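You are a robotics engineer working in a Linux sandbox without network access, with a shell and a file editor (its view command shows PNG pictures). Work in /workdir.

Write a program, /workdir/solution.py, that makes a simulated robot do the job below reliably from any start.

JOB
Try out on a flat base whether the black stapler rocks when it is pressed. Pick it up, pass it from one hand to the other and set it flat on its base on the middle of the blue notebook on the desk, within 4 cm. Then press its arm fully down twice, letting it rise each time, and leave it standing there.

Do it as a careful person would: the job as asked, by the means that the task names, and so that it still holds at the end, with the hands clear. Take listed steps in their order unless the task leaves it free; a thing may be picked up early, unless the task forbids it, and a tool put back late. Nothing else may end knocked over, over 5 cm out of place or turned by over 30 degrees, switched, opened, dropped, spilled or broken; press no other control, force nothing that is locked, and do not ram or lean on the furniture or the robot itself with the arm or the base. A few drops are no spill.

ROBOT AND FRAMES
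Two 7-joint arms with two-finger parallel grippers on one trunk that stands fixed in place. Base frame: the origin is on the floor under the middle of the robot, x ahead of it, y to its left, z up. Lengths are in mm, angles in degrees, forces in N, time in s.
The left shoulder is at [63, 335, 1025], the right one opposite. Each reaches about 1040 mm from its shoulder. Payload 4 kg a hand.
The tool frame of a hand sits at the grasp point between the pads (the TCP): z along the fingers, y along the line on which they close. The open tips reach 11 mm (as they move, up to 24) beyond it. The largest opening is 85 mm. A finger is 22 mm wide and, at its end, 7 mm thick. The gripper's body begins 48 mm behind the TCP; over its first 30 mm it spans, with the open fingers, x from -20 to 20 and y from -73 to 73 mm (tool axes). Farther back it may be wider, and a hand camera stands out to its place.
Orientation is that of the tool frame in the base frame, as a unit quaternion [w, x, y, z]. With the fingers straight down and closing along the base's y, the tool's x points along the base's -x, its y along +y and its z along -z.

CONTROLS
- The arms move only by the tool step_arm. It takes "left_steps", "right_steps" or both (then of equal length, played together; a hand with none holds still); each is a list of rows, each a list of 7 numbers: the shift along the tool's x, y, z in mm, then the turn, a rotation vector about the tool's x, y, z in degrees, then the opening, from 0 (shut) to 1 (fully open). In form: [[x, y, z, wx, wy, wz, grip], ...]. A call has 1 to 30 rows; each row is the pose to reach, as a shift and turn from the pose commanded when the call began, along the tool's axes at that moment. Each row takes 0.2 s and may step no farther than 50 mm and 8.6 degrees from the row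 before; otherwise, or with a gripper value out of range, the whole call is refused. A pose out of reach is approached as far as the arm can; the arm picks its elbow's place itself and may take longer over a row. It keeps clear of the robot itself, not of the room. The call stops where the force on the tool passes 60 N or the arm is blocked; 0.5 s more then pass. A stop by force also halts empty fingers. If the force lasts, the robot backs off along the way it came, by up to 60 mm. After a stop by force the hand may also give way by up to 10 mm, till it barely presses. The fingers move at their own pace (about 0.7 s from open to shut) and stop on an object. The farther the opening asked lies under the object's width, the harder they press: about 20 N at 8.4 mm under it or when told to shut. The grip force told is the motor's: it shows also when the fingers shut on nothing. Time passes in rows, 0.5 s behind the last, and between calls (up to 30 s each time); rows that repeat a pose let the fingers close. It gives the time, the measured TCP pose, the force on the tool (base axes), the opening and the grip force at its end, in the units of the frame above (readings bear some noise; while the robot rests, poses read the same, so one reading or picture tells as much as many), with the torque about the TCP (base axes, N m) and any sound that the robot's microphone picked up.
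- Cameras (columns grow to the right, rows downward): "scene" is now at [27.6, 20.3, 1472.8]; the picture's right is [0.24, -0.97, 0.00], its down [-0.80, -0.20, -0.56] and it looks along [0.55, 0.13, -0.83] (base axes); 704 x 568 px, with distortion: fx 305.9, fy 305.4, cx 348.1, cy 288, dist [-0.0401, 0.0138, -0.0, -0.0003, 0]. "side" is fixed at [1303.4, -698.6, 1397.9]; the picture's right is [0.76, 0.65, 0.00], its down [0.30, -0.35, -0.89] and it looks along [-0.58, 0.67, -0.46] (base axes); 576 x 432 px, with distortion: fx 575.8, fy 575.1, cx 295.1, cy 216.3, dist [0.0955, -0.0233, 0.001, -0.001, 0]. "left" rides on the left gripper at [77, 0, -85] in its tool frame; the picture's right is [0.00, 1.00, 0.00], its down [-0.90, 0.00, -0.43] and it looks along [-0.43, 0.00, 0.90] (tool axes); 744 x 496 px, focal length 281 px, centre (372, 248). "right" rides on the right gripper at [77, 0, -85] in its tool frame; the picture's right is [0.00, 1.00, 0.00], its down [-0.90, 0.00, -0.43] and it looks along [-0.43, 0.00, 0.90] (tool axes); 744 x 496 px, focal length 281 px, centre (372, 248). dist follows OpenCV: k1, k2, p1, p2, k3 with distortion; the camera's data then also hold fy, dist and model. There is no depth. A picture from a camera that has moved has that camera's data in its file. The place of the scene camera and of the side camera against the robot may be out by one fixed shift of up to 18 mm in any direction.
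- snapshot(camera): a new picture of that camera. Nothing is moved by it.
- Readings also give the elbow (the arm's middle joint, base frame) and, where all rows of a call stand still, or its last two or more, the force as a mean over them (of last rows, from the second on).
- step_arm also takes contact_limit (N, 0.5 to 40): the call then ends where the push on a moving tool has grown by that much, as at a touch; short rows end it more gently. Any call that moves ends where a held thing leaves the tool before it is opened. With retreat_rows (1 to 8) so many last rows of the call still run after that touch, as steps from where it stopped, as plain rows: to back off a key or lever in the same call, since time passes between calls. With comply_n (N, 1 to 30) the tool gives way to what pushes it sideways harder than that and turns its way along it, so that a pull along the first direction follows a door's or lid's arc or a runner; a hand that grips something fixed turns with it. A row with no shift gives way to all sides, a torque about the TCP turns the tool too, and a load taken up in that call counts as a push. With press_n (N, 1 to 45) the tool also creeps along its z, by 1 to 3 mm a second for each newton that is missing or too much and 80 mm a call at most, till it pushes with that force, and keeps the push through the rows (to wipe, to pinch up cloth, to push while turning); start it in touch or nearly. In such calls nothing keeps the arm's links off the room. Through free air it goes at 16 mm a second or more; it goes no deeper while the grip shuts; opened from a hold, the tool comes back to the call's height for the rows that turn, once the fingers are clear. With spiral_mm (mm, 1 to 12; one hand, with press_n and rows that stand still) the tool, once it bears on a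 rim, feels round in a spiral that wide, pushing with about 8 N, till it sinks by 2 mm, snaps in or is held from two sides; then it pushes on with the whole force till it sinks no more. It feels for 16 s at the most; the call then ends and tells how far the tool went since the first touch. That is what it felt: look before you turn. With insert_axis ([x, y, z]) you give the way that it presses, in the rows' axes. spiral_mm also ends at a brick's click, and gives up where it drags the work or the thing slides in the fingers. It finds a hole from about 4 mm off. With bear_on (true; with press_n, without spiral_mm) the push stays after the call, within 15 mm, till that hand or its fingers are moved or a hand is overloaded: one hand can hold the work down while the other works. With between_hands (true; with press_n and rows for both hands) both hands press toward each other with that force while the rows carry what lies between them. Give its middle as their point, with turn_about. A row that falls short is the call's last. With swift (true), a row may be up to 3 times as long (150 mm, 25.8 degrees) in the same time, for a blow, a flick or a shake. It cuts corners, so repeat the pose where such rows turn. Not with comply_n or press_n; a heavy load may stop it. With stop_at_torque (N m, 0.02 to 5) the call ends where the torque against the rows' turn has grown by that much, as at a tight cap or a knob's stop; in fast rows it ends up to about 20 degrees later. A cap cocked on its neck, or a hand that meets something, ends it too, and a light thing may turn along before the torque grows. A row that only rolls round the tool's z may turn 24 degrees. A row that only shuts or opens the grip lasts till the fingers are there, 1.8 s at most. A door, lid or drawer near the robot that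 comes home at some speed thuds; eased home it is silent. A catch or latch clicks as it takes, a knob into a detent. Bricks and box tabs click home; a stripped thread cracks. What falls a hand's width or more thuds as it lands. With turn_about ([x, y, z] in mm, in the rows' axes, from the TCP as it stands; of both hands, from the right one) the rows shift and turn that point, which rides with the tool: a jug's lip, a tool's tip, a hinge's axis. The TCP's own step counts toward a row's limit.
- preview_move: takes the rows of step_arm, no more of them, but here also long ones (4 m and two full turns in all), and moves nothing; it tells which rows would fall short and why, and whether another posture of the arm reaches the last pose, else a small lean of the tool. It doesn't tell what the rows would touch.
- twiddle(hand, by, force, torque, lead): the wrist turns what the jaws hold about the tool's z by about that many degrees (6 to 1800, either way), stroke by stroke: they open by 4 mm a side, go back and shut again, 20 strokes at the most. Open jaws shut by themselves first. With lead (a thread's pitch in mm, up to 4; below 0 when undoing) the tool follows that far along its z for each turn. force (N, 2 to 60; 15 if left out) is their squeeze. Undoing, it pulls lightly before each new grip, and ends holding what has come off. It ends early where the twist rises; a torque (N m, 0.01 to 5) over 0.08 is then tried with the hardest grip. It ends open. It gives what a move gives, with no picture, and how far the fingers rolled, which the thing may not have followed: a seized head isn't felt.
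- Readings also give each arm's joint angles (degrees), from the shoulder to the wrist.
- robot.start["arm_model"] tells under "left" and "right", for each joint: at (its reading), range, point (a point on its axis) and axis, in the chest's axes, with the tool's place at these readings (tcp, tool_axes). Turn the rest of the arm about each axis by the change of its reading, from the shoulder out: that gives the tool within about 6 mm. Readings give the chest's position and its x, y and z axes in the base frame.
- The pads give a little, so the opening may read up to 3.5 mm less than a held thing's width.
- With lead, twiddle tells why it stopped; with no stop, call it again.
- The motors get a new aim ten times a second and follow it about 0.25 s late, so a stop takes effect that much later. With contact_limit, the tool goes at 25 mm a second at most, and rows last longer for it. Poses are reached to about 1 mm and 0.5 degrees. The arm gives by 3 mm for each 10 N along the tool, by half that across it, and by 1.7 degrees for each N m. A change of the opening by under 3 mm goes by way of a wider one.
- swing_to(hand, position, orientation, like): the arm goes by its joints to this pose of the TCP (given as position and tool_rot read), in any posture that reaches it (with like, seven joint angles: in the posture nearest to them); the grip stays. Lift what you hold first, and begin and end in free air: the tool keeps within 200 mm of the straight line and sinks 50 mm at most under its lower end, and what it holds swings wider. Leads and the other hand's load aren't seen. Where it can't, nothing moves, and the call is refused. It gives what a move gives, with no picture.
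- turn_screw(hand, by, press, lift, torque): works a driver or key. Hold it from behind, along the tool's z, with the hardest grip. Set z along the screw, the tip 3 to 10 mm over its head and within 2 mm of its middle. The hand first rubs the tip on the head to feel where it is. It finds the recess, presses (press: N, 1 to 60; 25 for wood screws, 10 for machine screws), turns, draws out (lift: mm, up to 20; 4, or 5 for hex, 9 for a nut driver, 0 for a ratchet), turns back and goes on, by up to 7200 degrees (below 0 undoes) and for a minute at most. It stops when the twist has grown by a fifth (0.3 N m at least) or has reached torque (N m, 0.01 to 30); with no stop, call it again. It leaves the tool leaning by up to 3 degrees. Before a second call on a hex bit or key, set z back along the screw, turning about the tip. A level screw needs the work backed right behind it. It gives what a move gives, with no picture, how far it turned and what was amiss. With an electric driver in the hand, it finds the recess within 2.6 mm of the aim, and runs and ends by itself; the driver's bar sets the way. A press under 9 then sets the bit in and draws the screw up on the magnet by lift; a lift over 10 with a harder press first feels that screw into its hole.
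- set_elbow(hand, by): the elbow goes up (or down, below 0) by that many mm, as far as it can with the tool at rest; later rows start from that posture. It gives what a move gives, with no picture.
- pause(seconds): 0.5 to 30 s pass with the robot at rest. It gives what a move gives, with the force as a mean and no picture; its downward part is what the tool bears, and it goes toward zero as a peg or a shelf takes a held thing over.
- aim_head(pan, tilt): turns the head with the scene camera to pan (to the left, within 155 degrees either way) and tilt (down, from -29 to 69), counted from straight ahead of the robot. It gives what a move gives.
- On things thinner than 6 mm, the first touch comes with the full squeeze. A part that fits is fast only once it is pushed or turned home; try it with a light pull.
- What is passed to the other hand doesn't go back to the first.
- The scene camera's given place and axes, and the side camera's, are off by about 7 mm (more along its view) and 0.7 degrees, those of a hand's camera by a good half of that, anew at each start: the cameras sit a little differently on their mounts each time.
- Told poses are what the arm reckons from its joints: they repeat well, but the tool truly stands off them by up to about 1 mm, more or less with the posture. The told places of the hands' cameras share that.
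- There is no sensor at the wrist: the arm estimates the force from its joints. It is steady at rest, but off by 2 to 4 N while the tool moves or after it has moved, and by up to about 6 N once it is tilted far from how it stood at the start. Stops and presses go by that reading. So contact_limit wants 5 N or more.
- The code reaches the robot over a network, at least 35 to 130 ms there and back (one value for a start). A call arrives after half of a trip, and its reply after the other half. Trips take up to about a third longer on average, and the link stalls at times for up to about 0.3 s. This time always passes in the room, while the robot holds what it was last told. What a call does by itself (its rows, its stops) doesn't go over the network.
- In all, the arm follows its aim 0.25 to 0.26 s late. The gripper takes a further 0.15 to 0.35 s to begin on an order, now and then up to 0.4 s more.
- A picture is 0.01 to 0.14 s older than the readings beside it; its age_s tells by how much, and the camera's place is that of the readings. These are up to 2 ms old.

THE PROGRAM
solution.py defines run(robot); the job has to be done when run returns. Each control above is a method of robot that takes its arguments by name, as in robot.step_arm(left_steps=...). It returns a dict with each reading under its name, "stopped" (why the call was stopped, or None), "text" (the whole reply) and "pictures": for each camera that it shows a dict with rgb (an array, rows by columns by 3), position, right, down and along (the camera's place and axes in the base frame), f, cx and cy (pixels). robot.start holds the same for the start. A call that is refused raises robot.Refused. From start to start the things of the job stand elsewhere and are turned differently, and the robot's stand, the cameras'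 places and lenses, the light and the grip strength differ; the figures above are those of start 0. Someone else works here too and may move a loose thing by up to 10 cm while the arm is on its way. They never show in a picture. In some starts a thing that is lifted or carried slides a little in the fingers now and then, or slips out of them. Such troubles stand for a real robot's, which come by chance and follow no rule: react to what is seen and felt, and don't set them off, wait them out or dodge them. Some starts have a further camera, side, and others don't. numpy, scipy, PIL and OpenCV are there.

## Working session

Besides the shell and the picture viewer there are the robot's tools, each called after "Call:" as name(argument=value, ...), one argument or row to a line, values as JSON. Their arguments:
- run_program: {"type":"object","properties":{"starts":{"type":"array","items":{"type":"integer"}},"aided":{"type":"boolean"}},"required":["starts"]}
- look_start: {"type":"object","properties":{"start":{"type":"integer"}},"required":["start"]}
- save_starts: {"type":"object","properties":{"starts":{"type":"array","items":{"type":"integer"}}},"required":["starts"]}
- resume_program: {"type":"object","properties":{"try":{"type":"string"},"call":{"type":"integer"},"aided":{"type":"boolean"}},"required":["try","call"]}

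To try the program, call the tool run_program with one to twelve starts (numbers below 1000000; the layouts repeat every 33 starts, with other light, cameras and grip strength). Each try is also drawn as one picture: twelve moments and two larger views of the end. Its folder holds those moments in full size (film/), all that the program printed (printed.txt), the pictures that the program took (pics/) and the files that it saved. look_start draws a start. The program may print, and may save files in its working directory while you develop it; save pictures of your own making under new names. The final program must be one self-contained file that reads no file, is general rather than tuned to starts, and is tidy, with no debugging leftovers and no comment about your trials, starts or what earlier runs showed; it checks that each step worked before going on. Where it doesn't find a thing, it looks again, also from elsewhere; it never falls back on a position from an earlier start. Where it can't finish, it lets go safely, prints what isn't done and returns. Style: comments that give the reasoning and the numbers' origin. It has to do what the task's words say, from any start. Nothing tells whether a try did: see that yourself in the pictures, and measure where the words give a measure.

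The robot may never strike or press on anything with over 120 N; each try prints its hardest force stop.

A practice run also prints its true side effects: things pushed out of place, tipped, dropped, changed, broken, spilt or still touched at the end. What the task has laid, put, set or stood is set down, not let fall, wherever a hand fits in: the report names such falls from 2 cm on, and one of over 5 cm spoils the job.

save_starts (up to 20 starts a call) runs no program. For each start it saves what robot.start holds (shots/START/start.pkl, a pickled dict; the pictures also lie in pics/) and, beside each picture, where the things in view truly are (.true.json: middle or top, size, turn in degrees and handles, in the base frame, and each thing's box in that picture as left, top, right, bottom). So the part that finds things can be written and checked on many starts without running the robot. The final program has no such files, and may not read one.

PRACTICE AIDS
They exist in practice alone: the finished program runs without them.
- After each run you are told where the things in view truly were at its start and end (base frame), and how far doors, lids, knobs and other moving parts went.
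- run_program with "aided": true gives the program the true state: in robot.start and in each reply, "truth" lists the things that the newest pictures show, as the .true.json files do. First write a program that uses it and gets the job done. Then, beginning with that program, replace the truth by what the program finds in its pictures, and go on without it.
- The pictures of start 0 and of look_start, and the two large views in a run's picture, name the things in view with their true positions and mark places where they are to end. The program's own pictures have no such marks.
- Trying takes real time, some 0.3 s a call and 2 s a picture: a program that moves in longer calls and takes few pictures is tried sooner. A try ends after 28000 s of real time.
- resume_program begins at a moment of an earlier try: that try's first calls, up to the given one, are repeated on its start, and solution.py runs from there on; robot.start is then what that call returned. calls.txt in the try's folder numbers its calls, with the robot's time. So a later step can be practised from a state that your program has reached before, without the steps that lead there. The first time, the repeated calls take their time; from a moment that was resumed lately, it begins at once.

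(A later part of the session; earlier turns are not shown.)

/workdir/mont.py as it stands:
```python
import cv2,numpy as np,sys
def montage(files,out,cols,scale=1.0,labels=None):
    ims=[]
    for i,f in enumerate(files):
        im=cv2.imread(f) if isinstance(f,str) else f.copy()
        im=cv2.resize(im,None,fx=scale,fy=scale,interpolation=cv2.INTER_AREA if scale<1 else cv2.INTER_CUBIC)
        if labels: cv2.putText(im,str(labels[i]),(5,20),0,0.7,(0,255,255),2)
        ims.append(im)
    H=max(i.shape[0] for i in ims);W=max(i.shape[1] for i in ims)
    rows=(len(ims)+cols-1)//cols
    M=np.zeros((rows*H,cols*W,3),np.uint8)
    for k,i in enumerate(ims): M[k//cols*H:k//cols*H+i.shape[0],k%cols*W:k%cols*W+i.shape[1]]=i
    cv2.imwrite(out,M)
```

View /workdir/viz/scene0.png

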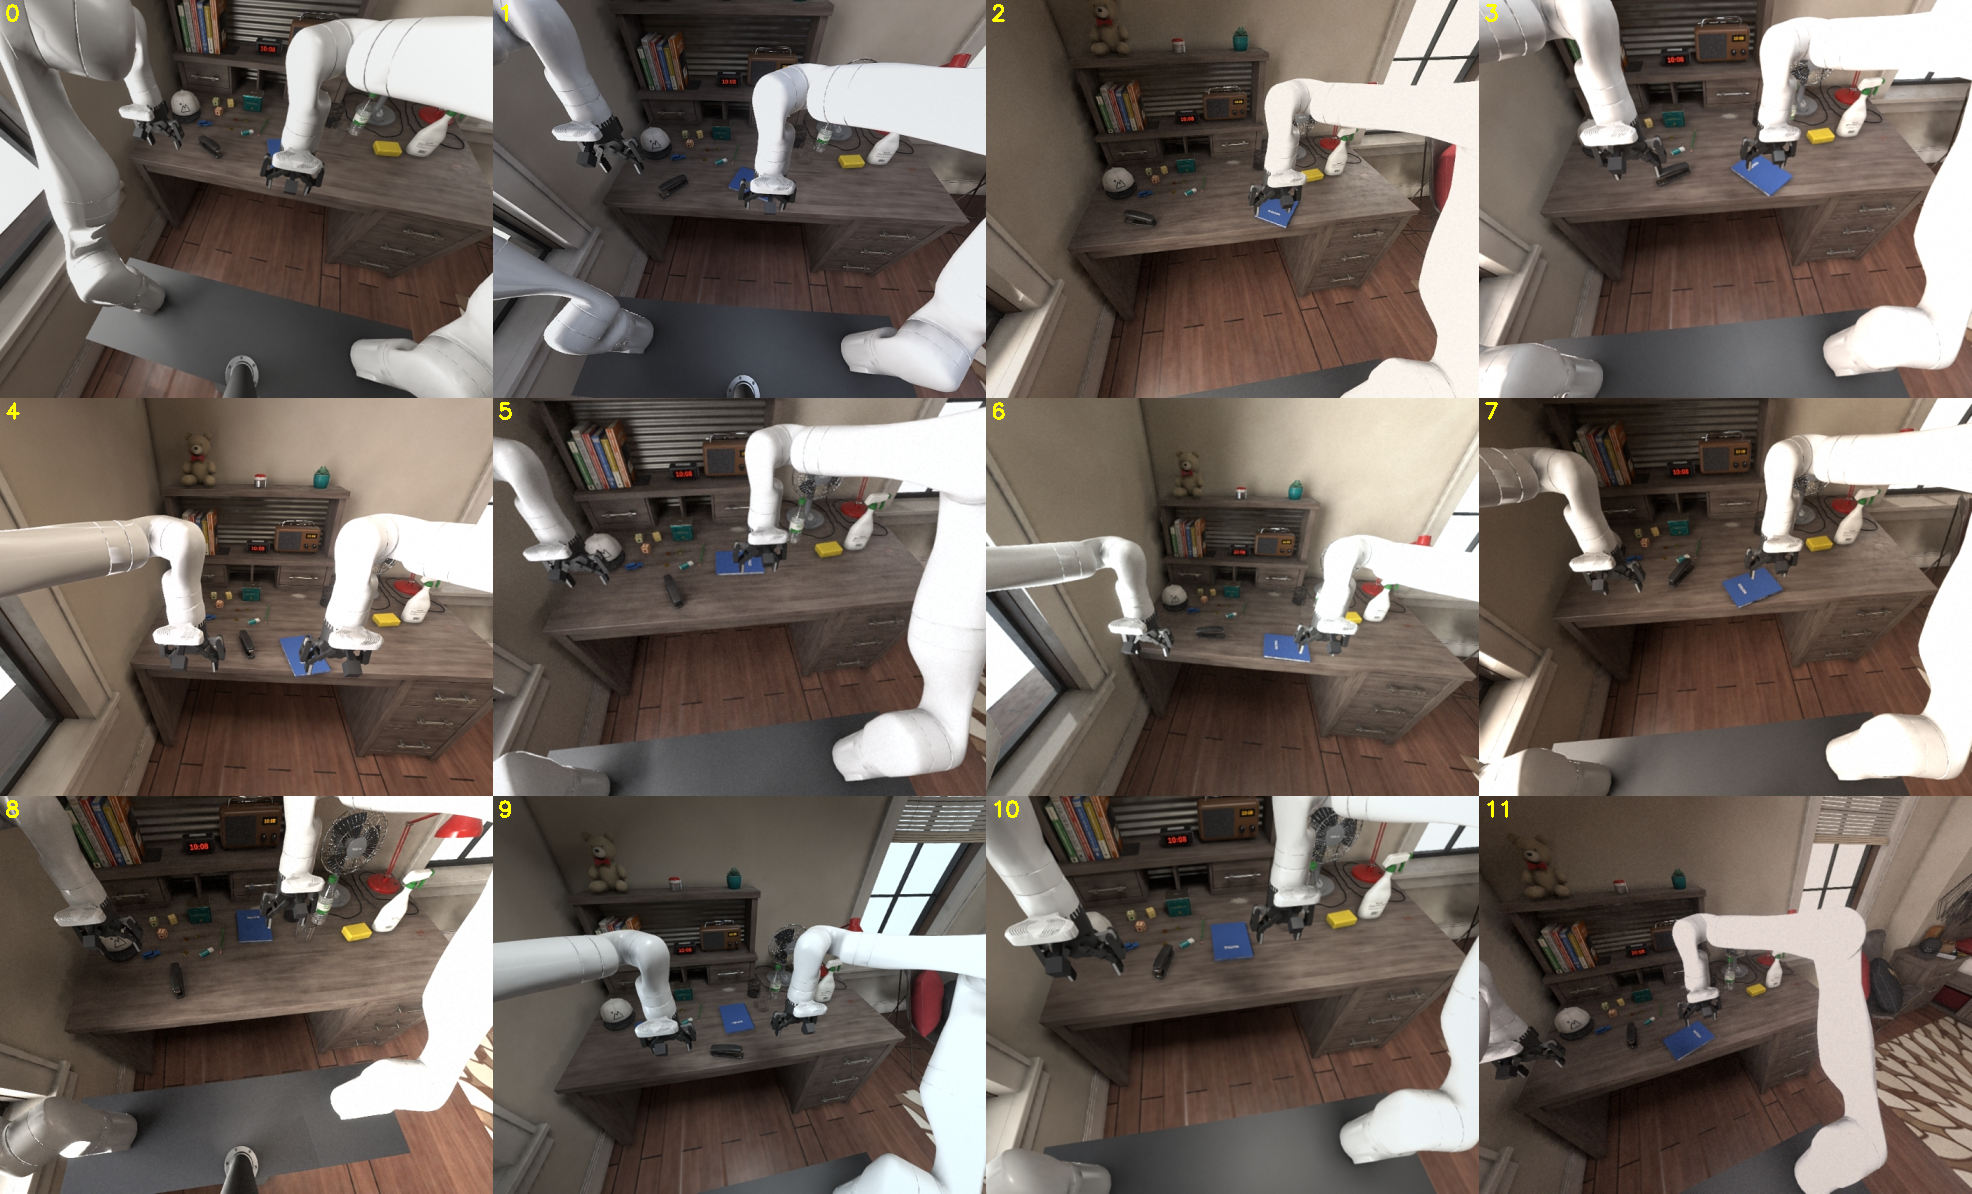

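View /workdir/viz/side1.png

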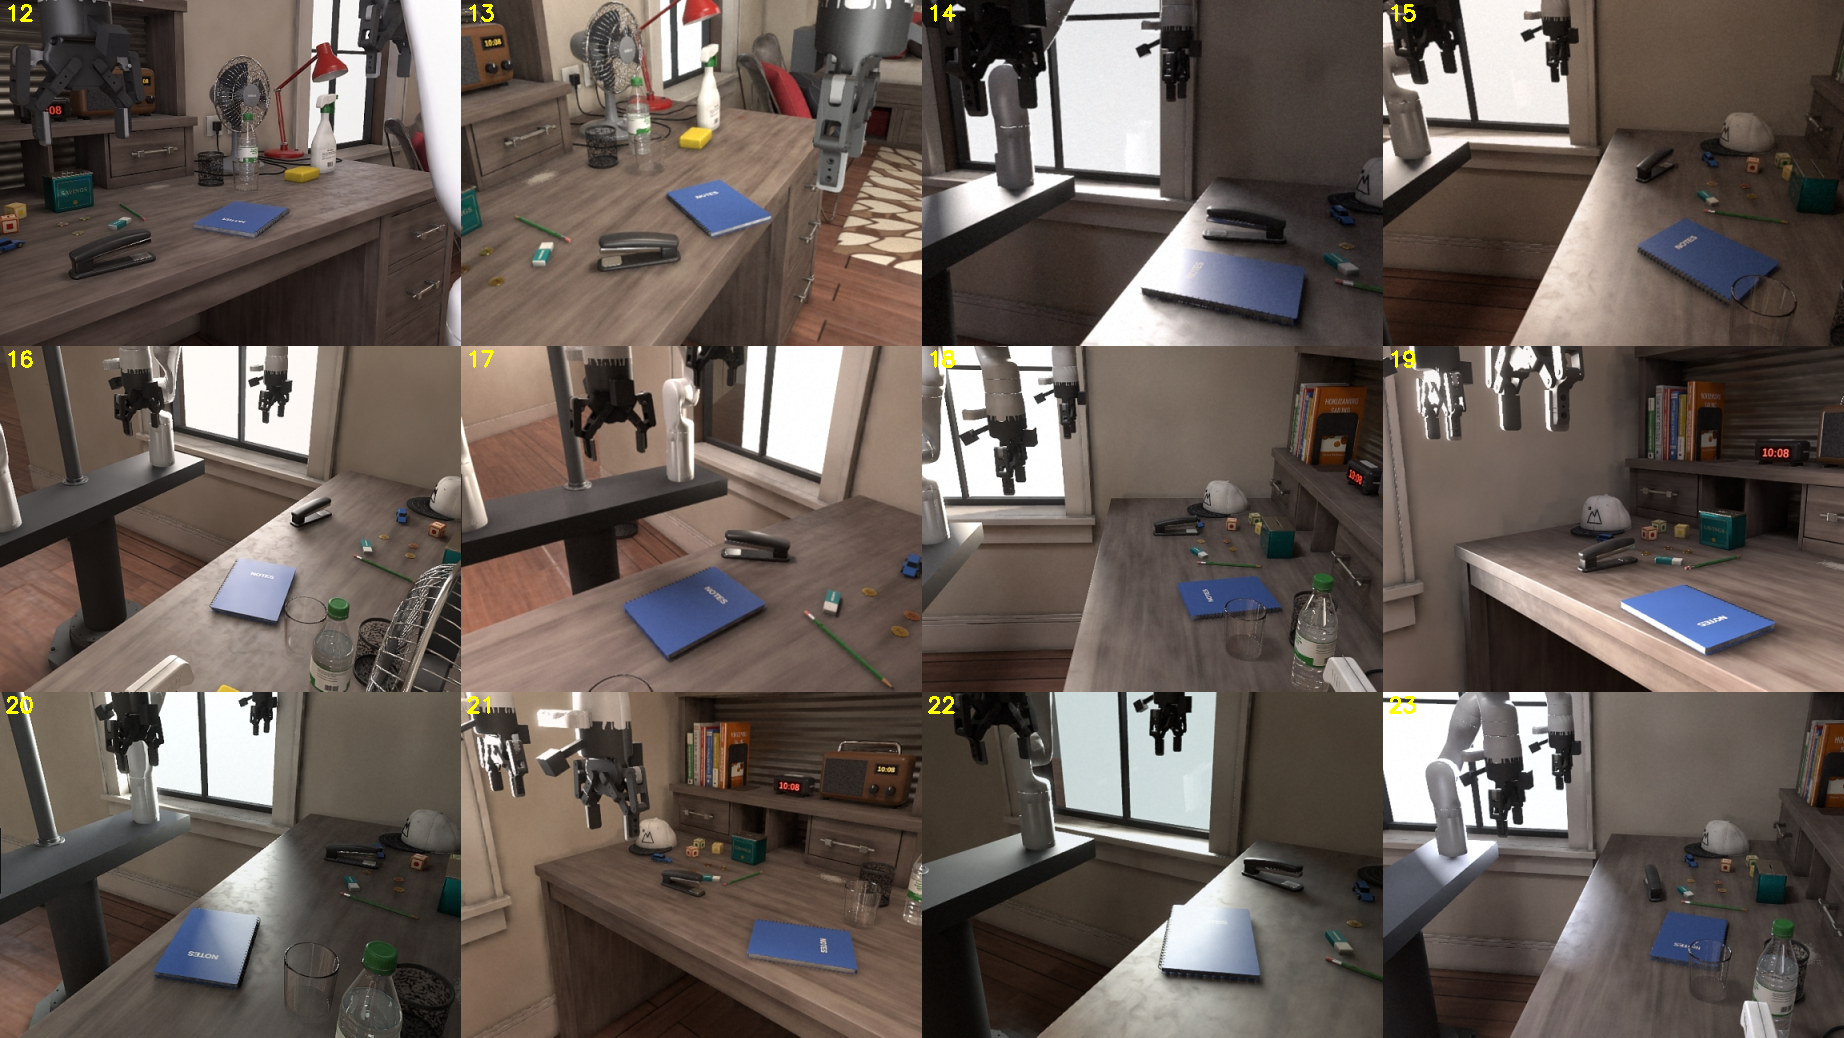

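View /workdir/viz/left2.png

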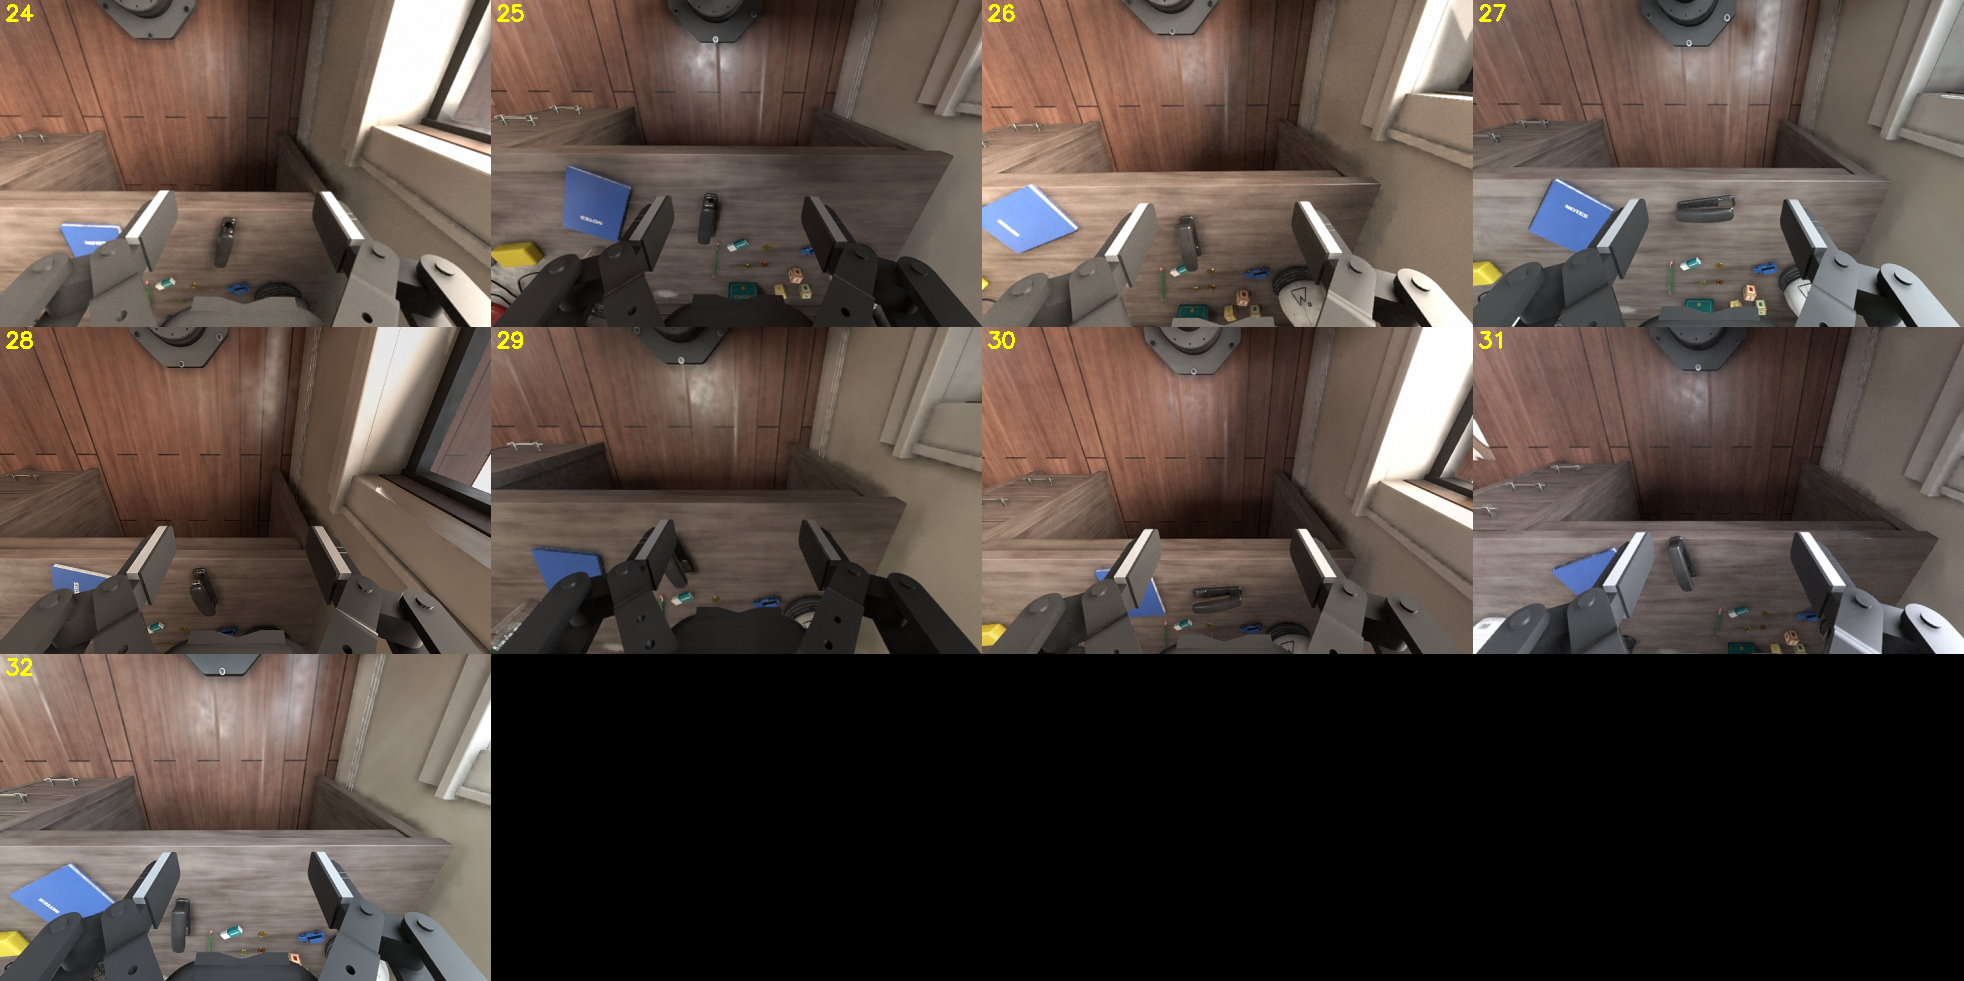

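```bash
cd /workdir; cat > lib0.py <<'E'
import time, pickle, os
import numpy as np, cv2
from scipy.spatial.transform import Rotation as Rot

def unit(v):
    v=np.asarray(v,float); return v/np.linalg.norm(v)
def turn(axis,deg): return Rot.from_rotvec(unit(axis)*np.radians(deg)).as_matrix()
def pose(R,p):
    T=np.eye(4); T[:3,:3]=R; T[:3,3]=p; return T
def quat(R):
    x,y,z,w=Rot.from_matrix(R).as_quat(); return [float(w),float(x),float(y),float(z)]
def tcp(r,h):
    w,x,y,z=r[h+'_tool_rot']; return pose(Rot.from_quat([x,y,z,w]).as_matrix(),r[h+'_position'])
CAM=pose(np.array([[0,1,0],[-0.9026,0,-0.4305],[-0.4305,0,0.9026]]).T,[77,0,-85])
def look_pose(eye,at,xdir):
    z=unit(np.array(at,float)-eye); d=-np.array(xdir,float); d=unit(d-z*(d@z)); r=np.cross(d,z)
    return pose(np.array([r,d,z]).T,eye)@np.linalg.inv(CAM)
class Bot:
    def __init__(s,robot):
        s.r=robot; s.last=robot.start; s.cmd={h:tcp(s.last,h) for h in('left','right')}
        s.grip={h:(1.0 if s.last[h+'_gripper_force']<2 else 0.0) for h in s.cmd}; s.shots=[]
    def rows(s,h,T,n,g):
        D=np.linalg.inv(s.cmd[h])@T; rv=Rot.from_matrix(D[:3,:3]).as_rotvec(degrees=True)
        return [[*map(float,D[:3,3]*k/n),*map(float,rv*k/n),g] for k in range(1,n+1)]
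    def go(s,h,T,g=None,mm=40,deg=8,**kw):
        if g is not None: s.grip[h]=g
        D=np.linalg.inv(s.cmd[h])@T
        n=int(min(30,max(1,np.ceil(max(np.linalg.norm(D[:3,3])/mm,np.degrees(Rot.from_matrix(D[:3,:3]).magnitude())/deg)))))
        r=s.r.step_arm(**{h+'_steps':s.rows(h,T,n,s.grip[h])},**kw); s.last=r
        M=tcp(r,h); e=np.linalg.norm(M[:3,3]-T[:3,3])
        s.cmd[h]=T if (not r['stopped'] and e<5) else M
        print('go',h,'t',r['time'],np.round(T[:3,3]),'err',np.round(M[:3,3]-T[:3,3],1),round(np.degrees(Rot.from_matrix(M[:3,:3].T@T[:3,:3]).magnitude()),1),r['stopped'],'F',r[h+'_ft_force'],r[h+'_moment'],'w',r[h+'_width'],r[h+'_gripper_force'],r[h+'_joint angles'],list(r['pictures']))
        return r
    def snap(s,c):
        r=s.r.snapshot(camera=c); s.shots.append((c,r,{k:v for k,v in s.last.items() if k!='pictures'})); return r
    def save(s): pickle.dump(s.shots,open('shots.pkl','wb'))
def thing(r,n): 
    return next((t for t in r.get('truth',[]) if t['name']==n),None)
E
cat > ex1.py <<'E'
def run(robot):
    print(os.getcwd(),os.listdir('.'))
    b=Bot(robot); print(robot.start['truth'])
    st=thing(robot.start,'stapler'); c=np.array(st['centre']); c[2]=760
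    S=pose(turn([0,0,1],st['yaw']),c)
    def W(p): return S[:3,:3]@np.array(p,float)+c
    def V(p): return S[:3,:3]@np.array(p,float)
    first=True
    for eye,at,xd in [((0,-10,260),(0,20,0),(0,-1,0)),((0,0,200),(0,0,0),(0,-1,0)),((0,-130,170),(0,0,20),(0,-1,0)),((0,-170,110),(0,0,40),(0,-1,0)),((0,-170,60),(0,0,0),(0,0,-1)),
          ((-120,-120,150),(0,0,20),(-1,-1,0)),((-170,0,140),(0,0,20),(-1,0,0)),((0,0,220),(0,0,20),(-1,0,0)),((0,0,220),(0,0,20),(0,-1,0)),((120,-120,150),(0,0,20),(1,-1,0))]:
        T=look_pose(W(eye),W(at),V(xd))
        if T[2,2]>-0.3: print('skip',eye); continue
        if first:
            p=robot.preview_move(left_steps=b.rows('left',T,3,1.0)); print(p)
        r=b.go('left',T)
        s=b.snap('left')
        if first: print(r['text']); print(s['text'],list(s)); first=False
    b.save()
E
cat lib0.py ex1.py > solution.py
```

```text
(no output)
```

Call:
run_program(
  starts=[1],
  aided=true,
)

```text
start 1: the program ran to its end; ended at 21 s after 21 calls; force stops 0; side effects: none; picture: runs/003_start1/film.png
truly, at the start (base frame, mm): stapler middle [638.0, 358.0, 776.0], turned -41.0 degrees; notebook middle [694.0, -18.0, 766.0], turned 158.0 degrees; stapler arm middle [639.0, 357.0, 801.0], turned to -0.0 degrees (shut 0.0, open 9.0)
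truly, at the end (base frame, mm): stapler middle [645.0, 409.0, 776.0], turned -25.0 degrees; notebook middle [694.0, -18.0, 766.0], turned 158.0 degrees; stapler arm middle [647.0, 409.0, 801.0], turned to -0.0 degrees (shut 0.0, open 9.0); coin middle [850.0, 250.0, 761.0], turned -90.0 degrees; toy car middle [850.0, 390.0, 773.0], turned -70.0 degrees; front wheel middle [857.0, 370.0, 766.0], turned to 0.0 degrees (shut 0.0, open 360.0); rear wheel middle [843.0, 410.0, 766.0], turned to 0.0 degrees (shut 0.0, open 360.0); eraser middle [835.0, 160.0, 766.0], turned -60.0 degrees; coin middle [930.0, 250.0, 761.0], turned -90.0 degrees; coin middle [940.0, 195.0, 761.0], turned -90.0 degrees; letter block middle [960.0, 350.0, 777.0], turned -102.0 degrees; pencil middle [910.0, 90.0, 764.0], turned -8.0 degrees; baseball cap middle [941.0, 536.0, 811.0], turned -65.0 degrees; letter block middle [1050.0, 310.0, 777.0], turned -68.0 degrees; letter block middle [1045.0, 395.0, 777.0], turned -85.0 degrees; money tin middle [1060.0, 180.0, 805.0], turned -90.0 degrees
truly, parts that move: stapler arm turns from 0 (shut) to 9 (open) degrees: -0 at the start, -0 to -0 on the way, -0 at the end; rear wheel turns from 0 (shut) to 360 (open) degrees: 0 at the start, 0 to 0 on the way, 0 at the end; front wheel turns from 0 (shut) to 360 (open) degrees: 0 at the start, 0 to 0 on the way, 0 at the end
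0, 'shut_open': [0.0, 9.0]}], 'pictures': {}}
go left t 2.4 [661. 385. 915.] err [-0.4 -0.7 -0.2] 0.4 None F [0.2, -0.2, 0.4] [-0.01, 0.01, 0.1] w 85.2 0.1 [154.3, -67.8, 120.6, 34.9, 37.4, 103.9, 125.0] []
time: 2.4
left_position: [660.7, 383.9, 914.4]
left_tool_rot: [-0.153, -0.408, 0.897, -0.067]
left_ft_force: [0.2, -0.2, 0.4]
left_moment: [-0.01, 0.01, 0.1]
left_width: 85.2
left_gripper_force: 0.1
left_joint angles: [154.3, -67.8, 120.6, 34.9, 37.4, 103.9, 125.0]
left_elbow: [416.0, 484.8, 1189.0]
right_position: [374.7, -31.5, 1020.0]
right_tool_rot: [0.0, 0.0, 1.0, 0.0]
right_ft_force: [0.1, -0.1, 0.0]
right_moment: [0.02, 0.17, 0.09]
right_width: 85.2
right_gripper_force: 0.1
right_joint angles: [39.4, 18.8, -5.4, 88.7, 1.8, 72.6, 134.9]
right_elbow: [167.1, -249.1, 1423.1]
left joints allow a turn about the tool's z of: [50.0, -310.0]
chest position: [0.0, 0.1, 1025.0]
chest axes: [[1.0, 0.0, 0.0], [0.0, 1.0, 0.0], [0.0, 0.0, 1.0]]
head pan, tilt: [4.2, 52.2]
taken ['stopped', 'text', 'taken', 'truth', 'pictures']
go left t 3.6 [660. 383. 850.] err [-0.2 -0.   0.7] 0.3 None F [0.8, 0.5, -0.8] [0.04, 0.2, 0.11] w 85.2 0.1 [154.3, -75.6, 119.4, 31.0, 37.6, 104.3, 128.0] []
go left t 5.8 [616. 333. 869.] err [-0.   0.6  0.7] 0.1 None F [-0.9, 0.7, 1.6] [-0.3, -0.07, -0.13] w 85.2 0.1 [156.1, -46.4, 131.1, 91.3, 56.6, 60.4, 86.3] []
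go left t 7.3 [601. 316. 859.] err [ 0.6 -0.3  0.8] 0.2 None F [0.0, 1.2, 0.7] [-0.38, 0.06, -0.21] w 85.2 0.1 [175.4, -45.3, 142.5, 108.0, 86.9, 64.1, 44.4] []
go left t 8.3 [602. 316. 814.] err [ 0.4 -0.6  0.5] 0.3 None F [-1.2, 0.5, 1.9] [-0.41, 0.1, -0.25] w 85.2 0.0 [175.4, -53.8, 140.1, 109.8, 96.7, 70.6, 34.6] []
go left t 10.6 [576. 354. 869.] err [-0.4  0.3 -0.2] 0.3 None F [-0.7, -0.2, 0.5] [-0.09, -0.05, -0.08] w 85.2 0.1 [133.1, -43.1, 116.6, 118.6, 84.8, 38.7, 105.6] []
go left t 13.1 [592. 398. 864.] err [-0.4 -1.7  0.1] 1.8 None F [1.3, -1.4, 0.2] [0.01, 0.25, 0.03] w 85.2 0.0 [116.3, -88.1, 73.7, 106.2, 85.7, 75.6, 175.7] []
go left t 14.7 [663. 336. 870.] err [-40.9  34.9  -4.5] 31.4 None F [-0.1, -0.7, -0.1] [0.14, 0.0, 0.02] w 85.2 0.1 [139.7, -86.2, 70.0, 82.9, 88.9, 104.5, 175.4] []
go left t 17.8 [660. 383. 870.] err [ 0.  -0.1  0.4] 0.3 None F [1.4, 1.6, 0.0] [-0.11, 0.23, 0.04] w 85.2 0.0 [154.0, -81.1, 88.4, 29.0, 65.4, 113.3, 121.4] []
go left t 21.1 [642. 296. 869.] err [ 0.   1.3 -0.1] 0.2 None F [-0.4, 0.6, 1.9] [-0.22, -0.05, -0.07] w 85.2 0.0 [169.6, -67.5, 113.3, 64.5, 76.3, 101.7, 39.3] []
```

```bash
cd /workdir; ls runs/003_start1 runs/003_start1/*/; head -c 2500 runs/003_start1/printed.txt; cat runs/003_start1/calls.txt | head -30; python3 -c "
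from mont import *
import glob
f=sorted(glob.glob('runs/003_start1/pics/*left.png'));print(f)
montage(f,'viz/m.png',3,0.85,list(range(len(f))))"
```

```text
runs/003_start1:
calls.txt
film
film.png
pics
printed.txt
shots.pkl
solution.py

runs/003_start1/film/:
00_0s.png
01_0s.png
02_6s.png
03_6s.png
04_6s.png
05_13s.png
06_13s.png
07_21s.png
08_21s.png
09_21s.png
10_21s.png
11_21s.png

runs/003_start1/pics/:
000_left.json
000_left.png
000_right.json
000_right.png
000_scene.json
000_scene.png
000_side.json
000_side.png
003_left.json
003_left.png
005_left.json
005_left.png
008_left.json
008_left.png
010_left.json
010_left.png
012_left.json
012_left.png
014_left.json
014_left.png
017_left.json
017_left.png
019_left.json
019_left.png
021_left.json
021_left.png
024_left.json
024_left.png
/workdir/runs/003_start1 ['.link', 'solution.py', 'printed.txt', 'pics']
[{'name': 'stapler', 'centre': [638.0, 358.0, 776.0], 'size': [150.0, 38.0, 32.0], 'yaw': -41.0, 'tilt': 0, 'foot_top_z': [760.0, 792.0]}, {'name': 'notebook', 'centre': [694.0, -18.0, 766.0], 'size': [155.0, 210.0, 13.0], 'yaw': 158.0, 'tilt': 0, 'foot_top_z': [760.0, 773.0]}, {'name': 'stapler arm', 'centre': [639.0, 357.0, 801.0], 'handles': [[608.0, 384.0, 816.0]], 'moves': 'turns', 'axis': [-0.65, -0.76, 0.0], 'pivot': [683.0, 320.0, 784.0], 'now': -0.0, 'shut_open': [0.0, 9.0]}]
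{'stopped': None, 'text': 'every row is in reach', 'every row is in reach': '', 'truth': [{'name': 'stapler', 'centre': [638.0, 358.0, 776.0], 'size': [150.0, 38.0, 32.0], 'yaw': -41.0, 'tilt': 0, 'foot_top_z': [760.0, 792.0]}, {'name': 'notebook', 'centre': [694.0, -18.0, 766.0], 'size': [155.0, 210.0, 13.0], 'yaw': 158.0, 'tilt': 0, 'foot_top_z': [760.0, 773.0]}, {'name': 'stapler arm', 'centre': [639.0, 357.0, 801.0], 'handles': [[608.0, 384.0, 816.0]], 'moves': 'turns', 'axis': [-0.65, -0.76, 0.0], 'pivot': [683.0, 320.0, 784.0], 'now': -0.0, 'shut_open': [0.0, 9.0]}], 'pictures': {}}
go left t 2.4 [661. 385. 915.] err [-0.4 -0.7 -0.2] 0.4 None F [0.2, -0.2, 0.4] [-0.01, 0.01, 0.1] w 85.2 0.1 [154.3, -67.8, 120.6, 34.9, 37.4, 103.9, 125.0] []
time: 2.4
left_position: [660.7, 383.9, 914.4]
left_tool_rot: [-0.153, -0.408, 0.897, -0.067]
left_ft_force: [0.2, -0.2, 0.4]
left_moment: [-0.01, 0.01, 0.1]
left_width: 85.2
left_gripper_force: 0.1
left_joint angles: [154.3, -67.8, 120.6, 34.9, 37.4, 103.9, 125.0]
left_elbow: [416.0, 484.8, 1189.0]
right_position: [374.7, -31.5, 1020.0]
right_tool_rot: [0.0, 0.0, 1.0, 0.0]
right_ft_force: [0.1, -0.1, 0.0]
right_moment: [0.02, 0.17, 0.09]
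right_width: 85.2
right_gripper_force: 0.1
right_joint angles: [39.4, 18.8, -5.4, 88.7, 1.8, 72.6, 134.9]
right_elbow: [167.1, -249.1, 1423.1]
left joints allow a turn about the tool's z of: [50.0, -310.0]
chest position: [0.0, 0.1, 1025.0]
chest axes: [[1.0, 0.0, 0.0], [0.0, 1.0, 0.0], [0.0, 0.0, 1.0]]
head pan, tilt: [4.2, 52.2]
taken ['stopped', 'text', 'taken', 'truth', 'pictures']
go left t 3.6 [660. 383. 850.] err [-0.2 -0.   0.7] 0.3 None F [0.8, 0.5, -0.8] [0.04, 0.2, 0.11] w 85.2 0.1 [154.3, -75.6, 119.4, 31.0, 37.6, 104.3, 128.0] []
go left t 5.8 [616. 333. 869.] err [-0.   0.6  0.7] 0.1 None F [-0.9, 0.7, 1.6] [-0.3, -0.07, -0.13] w 85.2 0.1 [156.1, -46.4, 131.1, 91.3, 56.6, 60.4, 86.3] []
go left t 7.3 [601. 316. 851 0.2 s preview_move
2 2.4 s step_arm
3 2.5 s snapshot
4 3.6 s step_arm
5 3.7 s snapshot
6 5.8 s step_arm
7 5.8 s snapshot
8 7.3 s step_arm
9 7.3 s snapshot
10 8.3 s step_arm
11 8.4 s snapshot
12 10.6 s step_arm
13 10.7 s snapshot
14 13.1 s step_arm
15 13.2 s snapshot
16 14.7 s step_arm
17 14.8 s snapshot
18 17.8 s step_arm
19 17.9 s snapshot
20 21.1 s step_arm
21 21.1 s snapshot
['runs/003_start1/pics/000_left.png', 'runs/003_start1/pics/003_left.png', 'runs/003_start1/pics/005_left.png', 'runs/003_start1/pics/008_left.png', 'runs/003_start1/pics/010_left.png', 'runs/003_start1/pics/012_left.png', 'runs/003_start1/pics/014_left.png', 'runs/003_start1/pics/017_left.png', 'runs/003_start1/pics/019_left.png', 'runs/003_start1/pics/021_left.png', 'runs/003_start1/pics/024_left.png']
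```

View /workdir/viz/m.png

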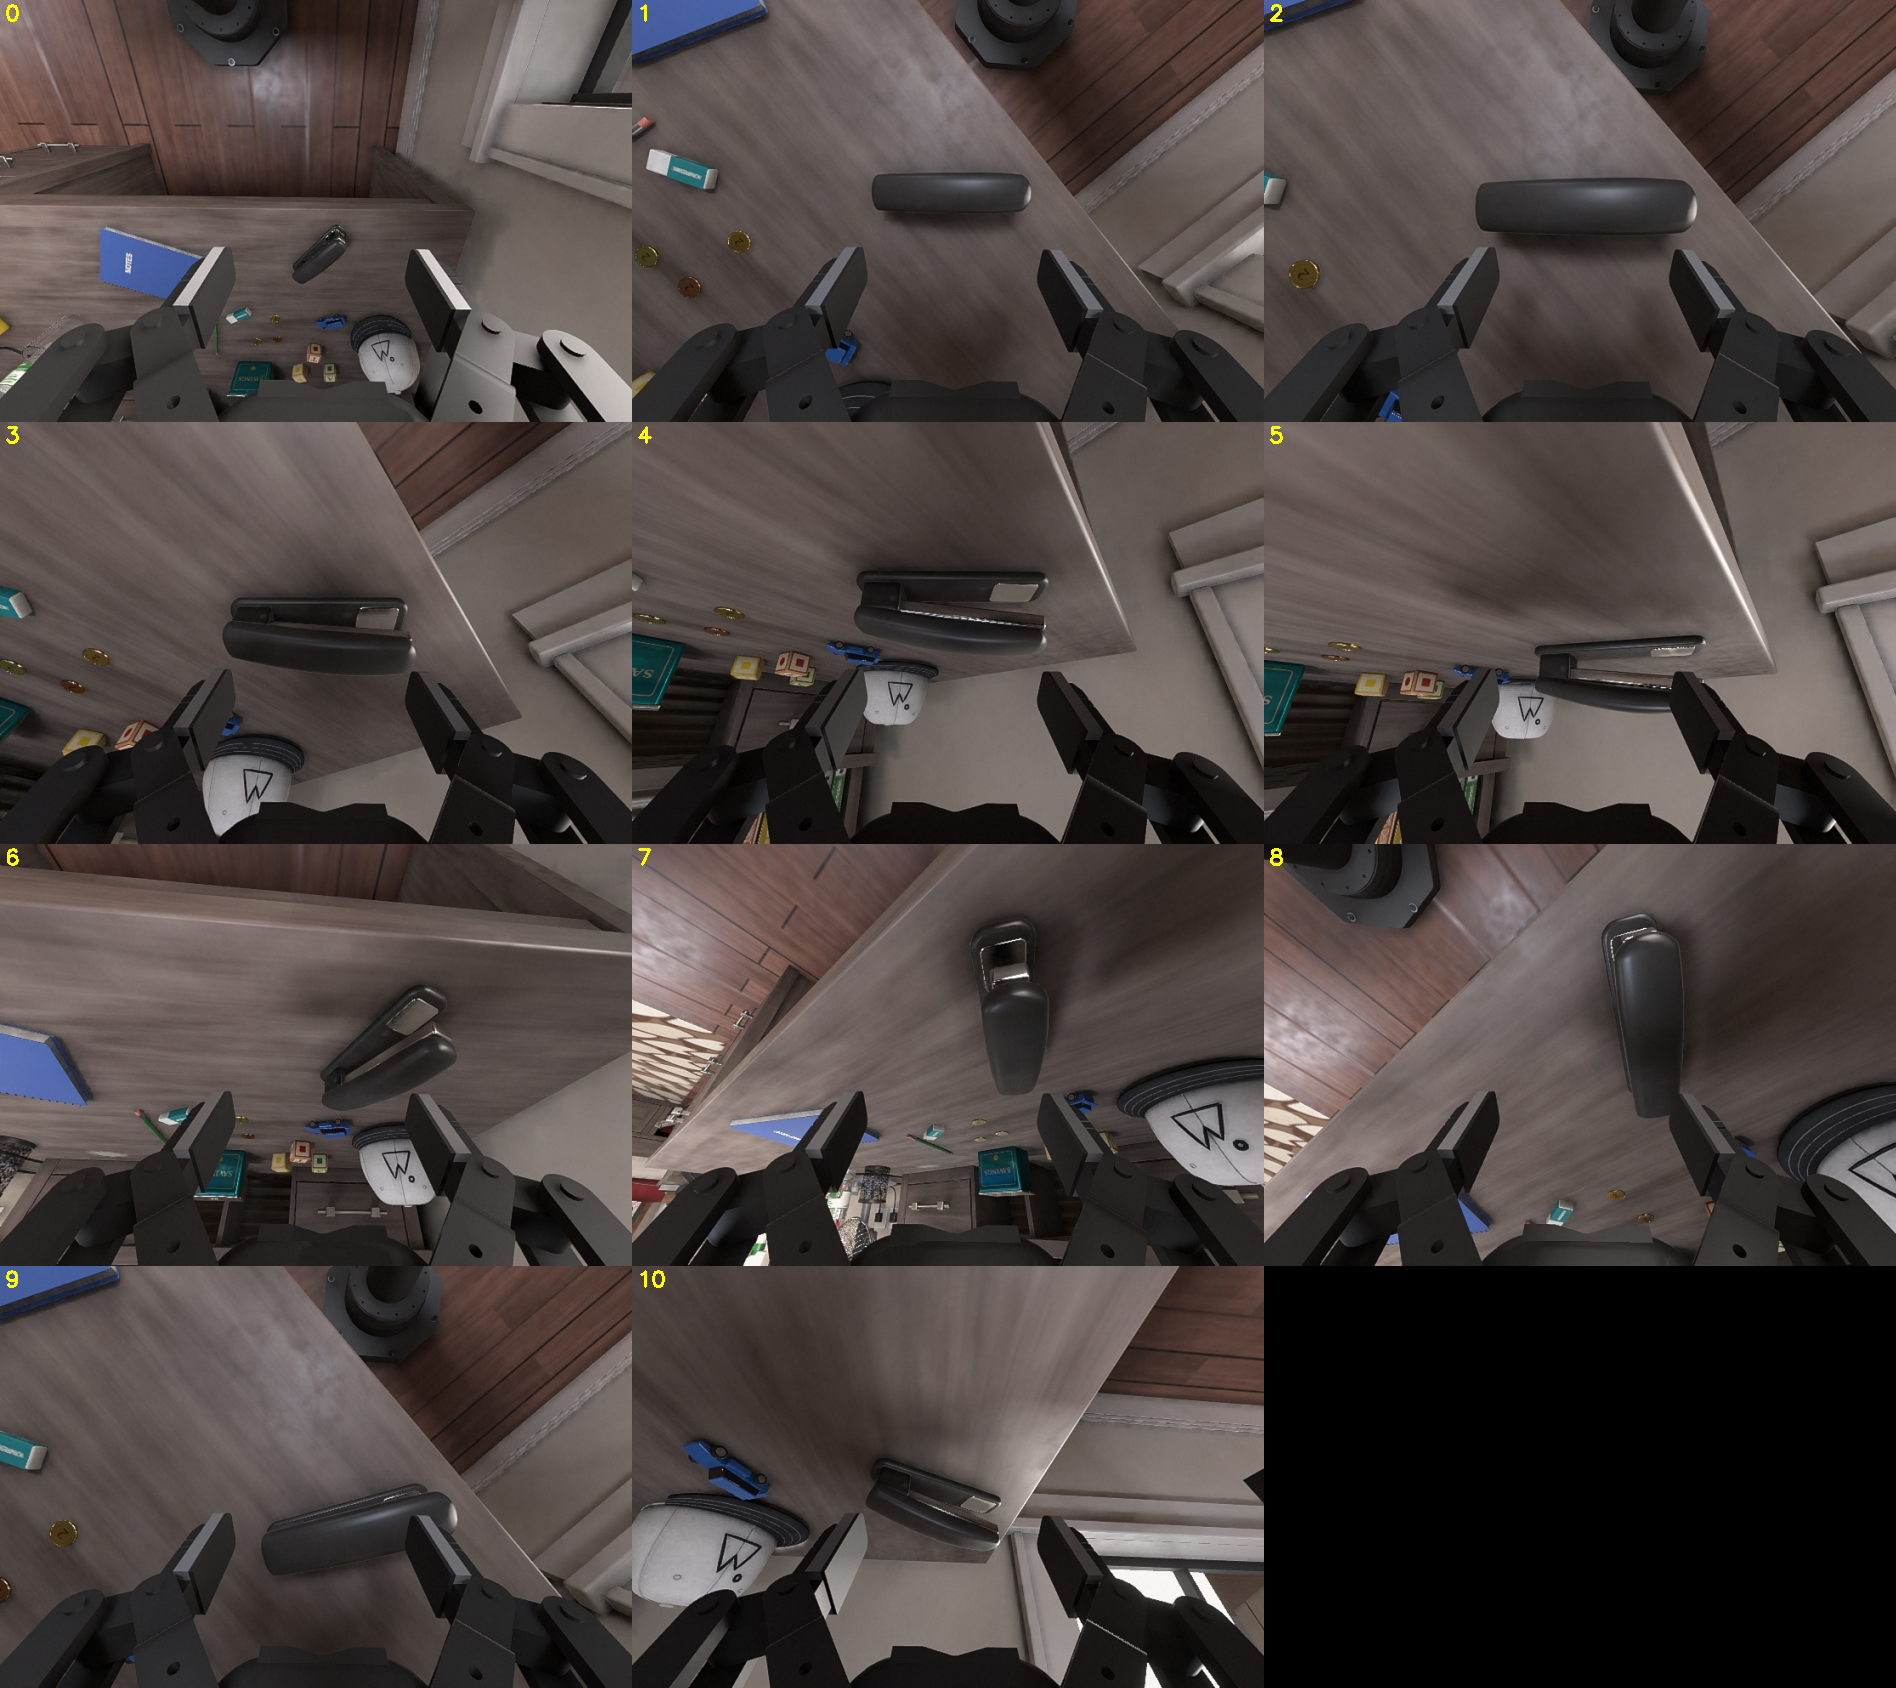

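View /workdir/runs/003_start1/film.png

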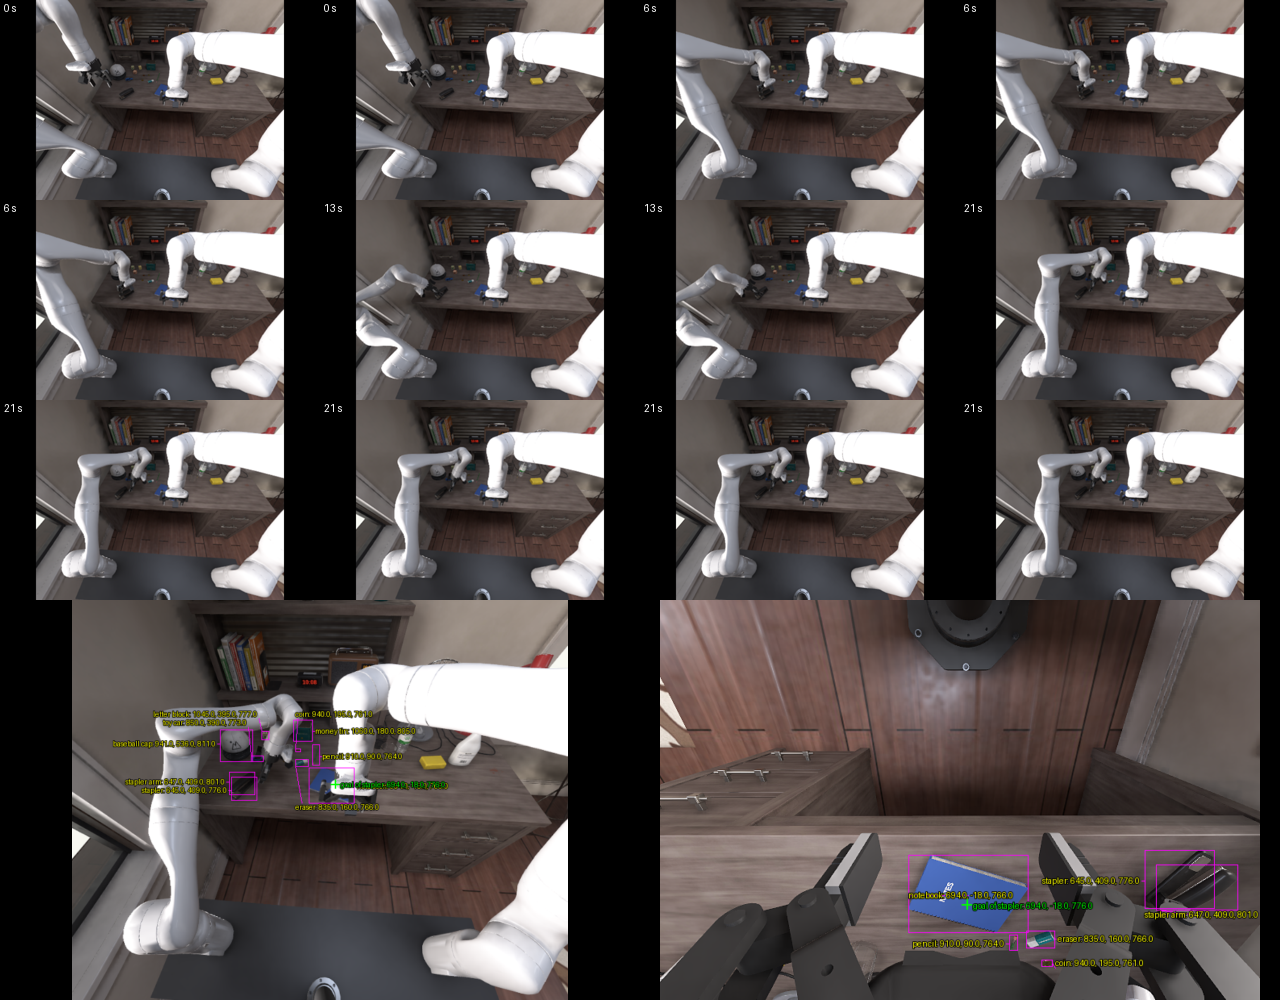

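```bash
cd /workdir; cat > a1.py <<'E'
import pickle,numpy as np,cv2
from lib0 import *
from mont import *
sh=pickle.load(open('runs/003_start1/shots.pkl','rb'))
def proj(p,P):
    d=P-p['position']; z=d@p['along']; return np.stack([p['cx']+p['f']*(d@p['right'])/z,p['cy']+p['f']*(d@p['down'])/z],-1)
ims=[]
for i,(c,r,l) in enumerate(sh):
    st=thing(r,'stapler'); print(i,st['centre'],st['yaw'])
    p=r['pictures'][c]
    T=tcp(l,'left'); C=pose(np.array([p['right'],p['down'],p['along']]).T,p['position']); print(np.round((np.linalg.inv(T)@C)[:3].ravel(),3))
    S=pose(turn([0,0,1],st['yaw']),[*st['centre'][:2],760])
    def rect(plane,off):
        u,v=np.meshgrid(np.arange(-90,90,0.2),np.arange(75,-10,-0.2) if plane=='xz' else np.arange(42.5,-42.5,-0.2))
        P=np.stack([u,0*u+off,v] if plane=='xz' else [u,v,0*u+off],-1)@S[:3,:3].T+S[:3,3]
        uv=proj(p,P).astype(np.float32)
        im=cv2.remap(p['rgb'][...,::-1],uv[...,0],uv[...,1],cv2.INTER_CUBIC)
        im=(255*(im/255.)**0.6).astype(np.uint8)
        for x in range(0,900,50): im[::4,x]=(0,255,255) if x==450 else (0,180,0)
        for k in range(425):
            if abs(round(v[k,0]/10)*10-v[k,0])<0.11: im[k,::4]=(0,255,255) if abs(v[k,0])<1 else (0,180,0)
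        return im
    if i in(0,1): ims.append(rect('xy',48))
    if i in(3,4): ims+= [rect('xz',0),rect('xz',-17)]
montage(ims,'viz/m.png',2)
E
python3 a1.py
```

```text
0 [638.0, 358.0, 776.0] -41.0
[ 1.0000e-03 -9.0200e-01 -4.3200e-01  7.6705e+01  1.0000e+00  0.0000e+00
  1.0000e-03  2.6600e-01 -1.0000e-03 -4.3200e-01  9.0200e-01 -8.3382e+01]
1 [638.0, 358.0, 776.0] -41.0
[ 2.0000e-03 -9.0300e-01 -4.3000e-01  7.6023e+01  1.0000e+00  1.0000e-03
  2.0000e-03  1.2700e-01 -2.0000e-03 -4.3000e-01  9.0300e-01 -8.4290e+01]
2 [638.0, 358.0, 776.0] -41.0
[ 0.0000e+00 -9.0200e-01 -4.3100e-01  7.6774e+01  1.0000e+00 -1.0000e-03
  2.0000e-03  1.7700e-01 -2.0000e-03 -4.3100e-01  9.0200e-01 -8.3977e+01]
3 [638.0, 358.0, 776.0] -41.0
[-2.0000e-03 -9.0300e-01 -4.3000e-01  7.7138e+01  1.0000e+00 -2.0000e-03
 -1.0000e-03  9.0300e-01 -0.0000e+00 -4.3000e-01  9.0300e-01 -8.3949e+01]
4 [645.0, 409.0, 776.0] -25.0
[ 0.0000e+00 -9.0300e-01 -4.2900e-01  7.6854e+01  1.0000e+00 -0.0000e+00
  1.0000e-03  4.9100e-01 -1.0000e-03 -4.2900e-01  9.0300e-01 -8.4315e+01]
5 [645.0, 409.0, 776.0] -25.0
[-1.0000e-03 -9.0300e-01 -4.3000e-01  7.6741e+01  1.0000e+00 -1.0000e-03
  0.0000e+00  6.0300e-01 -0.0000e+00 -4.3100e-01  9.0300e-01 -8.4131e+01]
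6 [645.0, 409.0, 776.0] -25.0
[ 1.0000e-03 -9.0400e-01 -4.2800e-01  7.7220e+01  1.0000e+00  0.0000e+00
  0.0000e+00 -9.5000e-02 -0.0000e+00 -4.2800e-01  9.0400e-01 -8.4315e+01]
7 [645.0, 409.0, 776.0] -25.0
[ 0.0000e+00 -9.0300e-01 -4.3000e-01  7.7236e+01  1.0000e+00 -1.0000e-03
  2.0000e-03  2.5400e-01 -2.0000e-03 -4.3000e-01  9.0300e-01 -8.4146e+01]
8 [645.0, 409.0, 776.0] -25.0
[ -0.     -0.902  -0.432  76.549   1.     -0.      0.      0.444  -0.
  -0.432   0.902 -83.845]
9 [645.0, 409.0, 776.0] -25.0
[ 2.0000e-03 -9.0300e-01 -4.3000e-01  7.6526e+01  1.0000e+00  1.0000e-03
  1.0000e-03 -1.6700e-01 -0.0000e+00 -4.3000e-01  9.0300e-01 -8.4123e+01]
```

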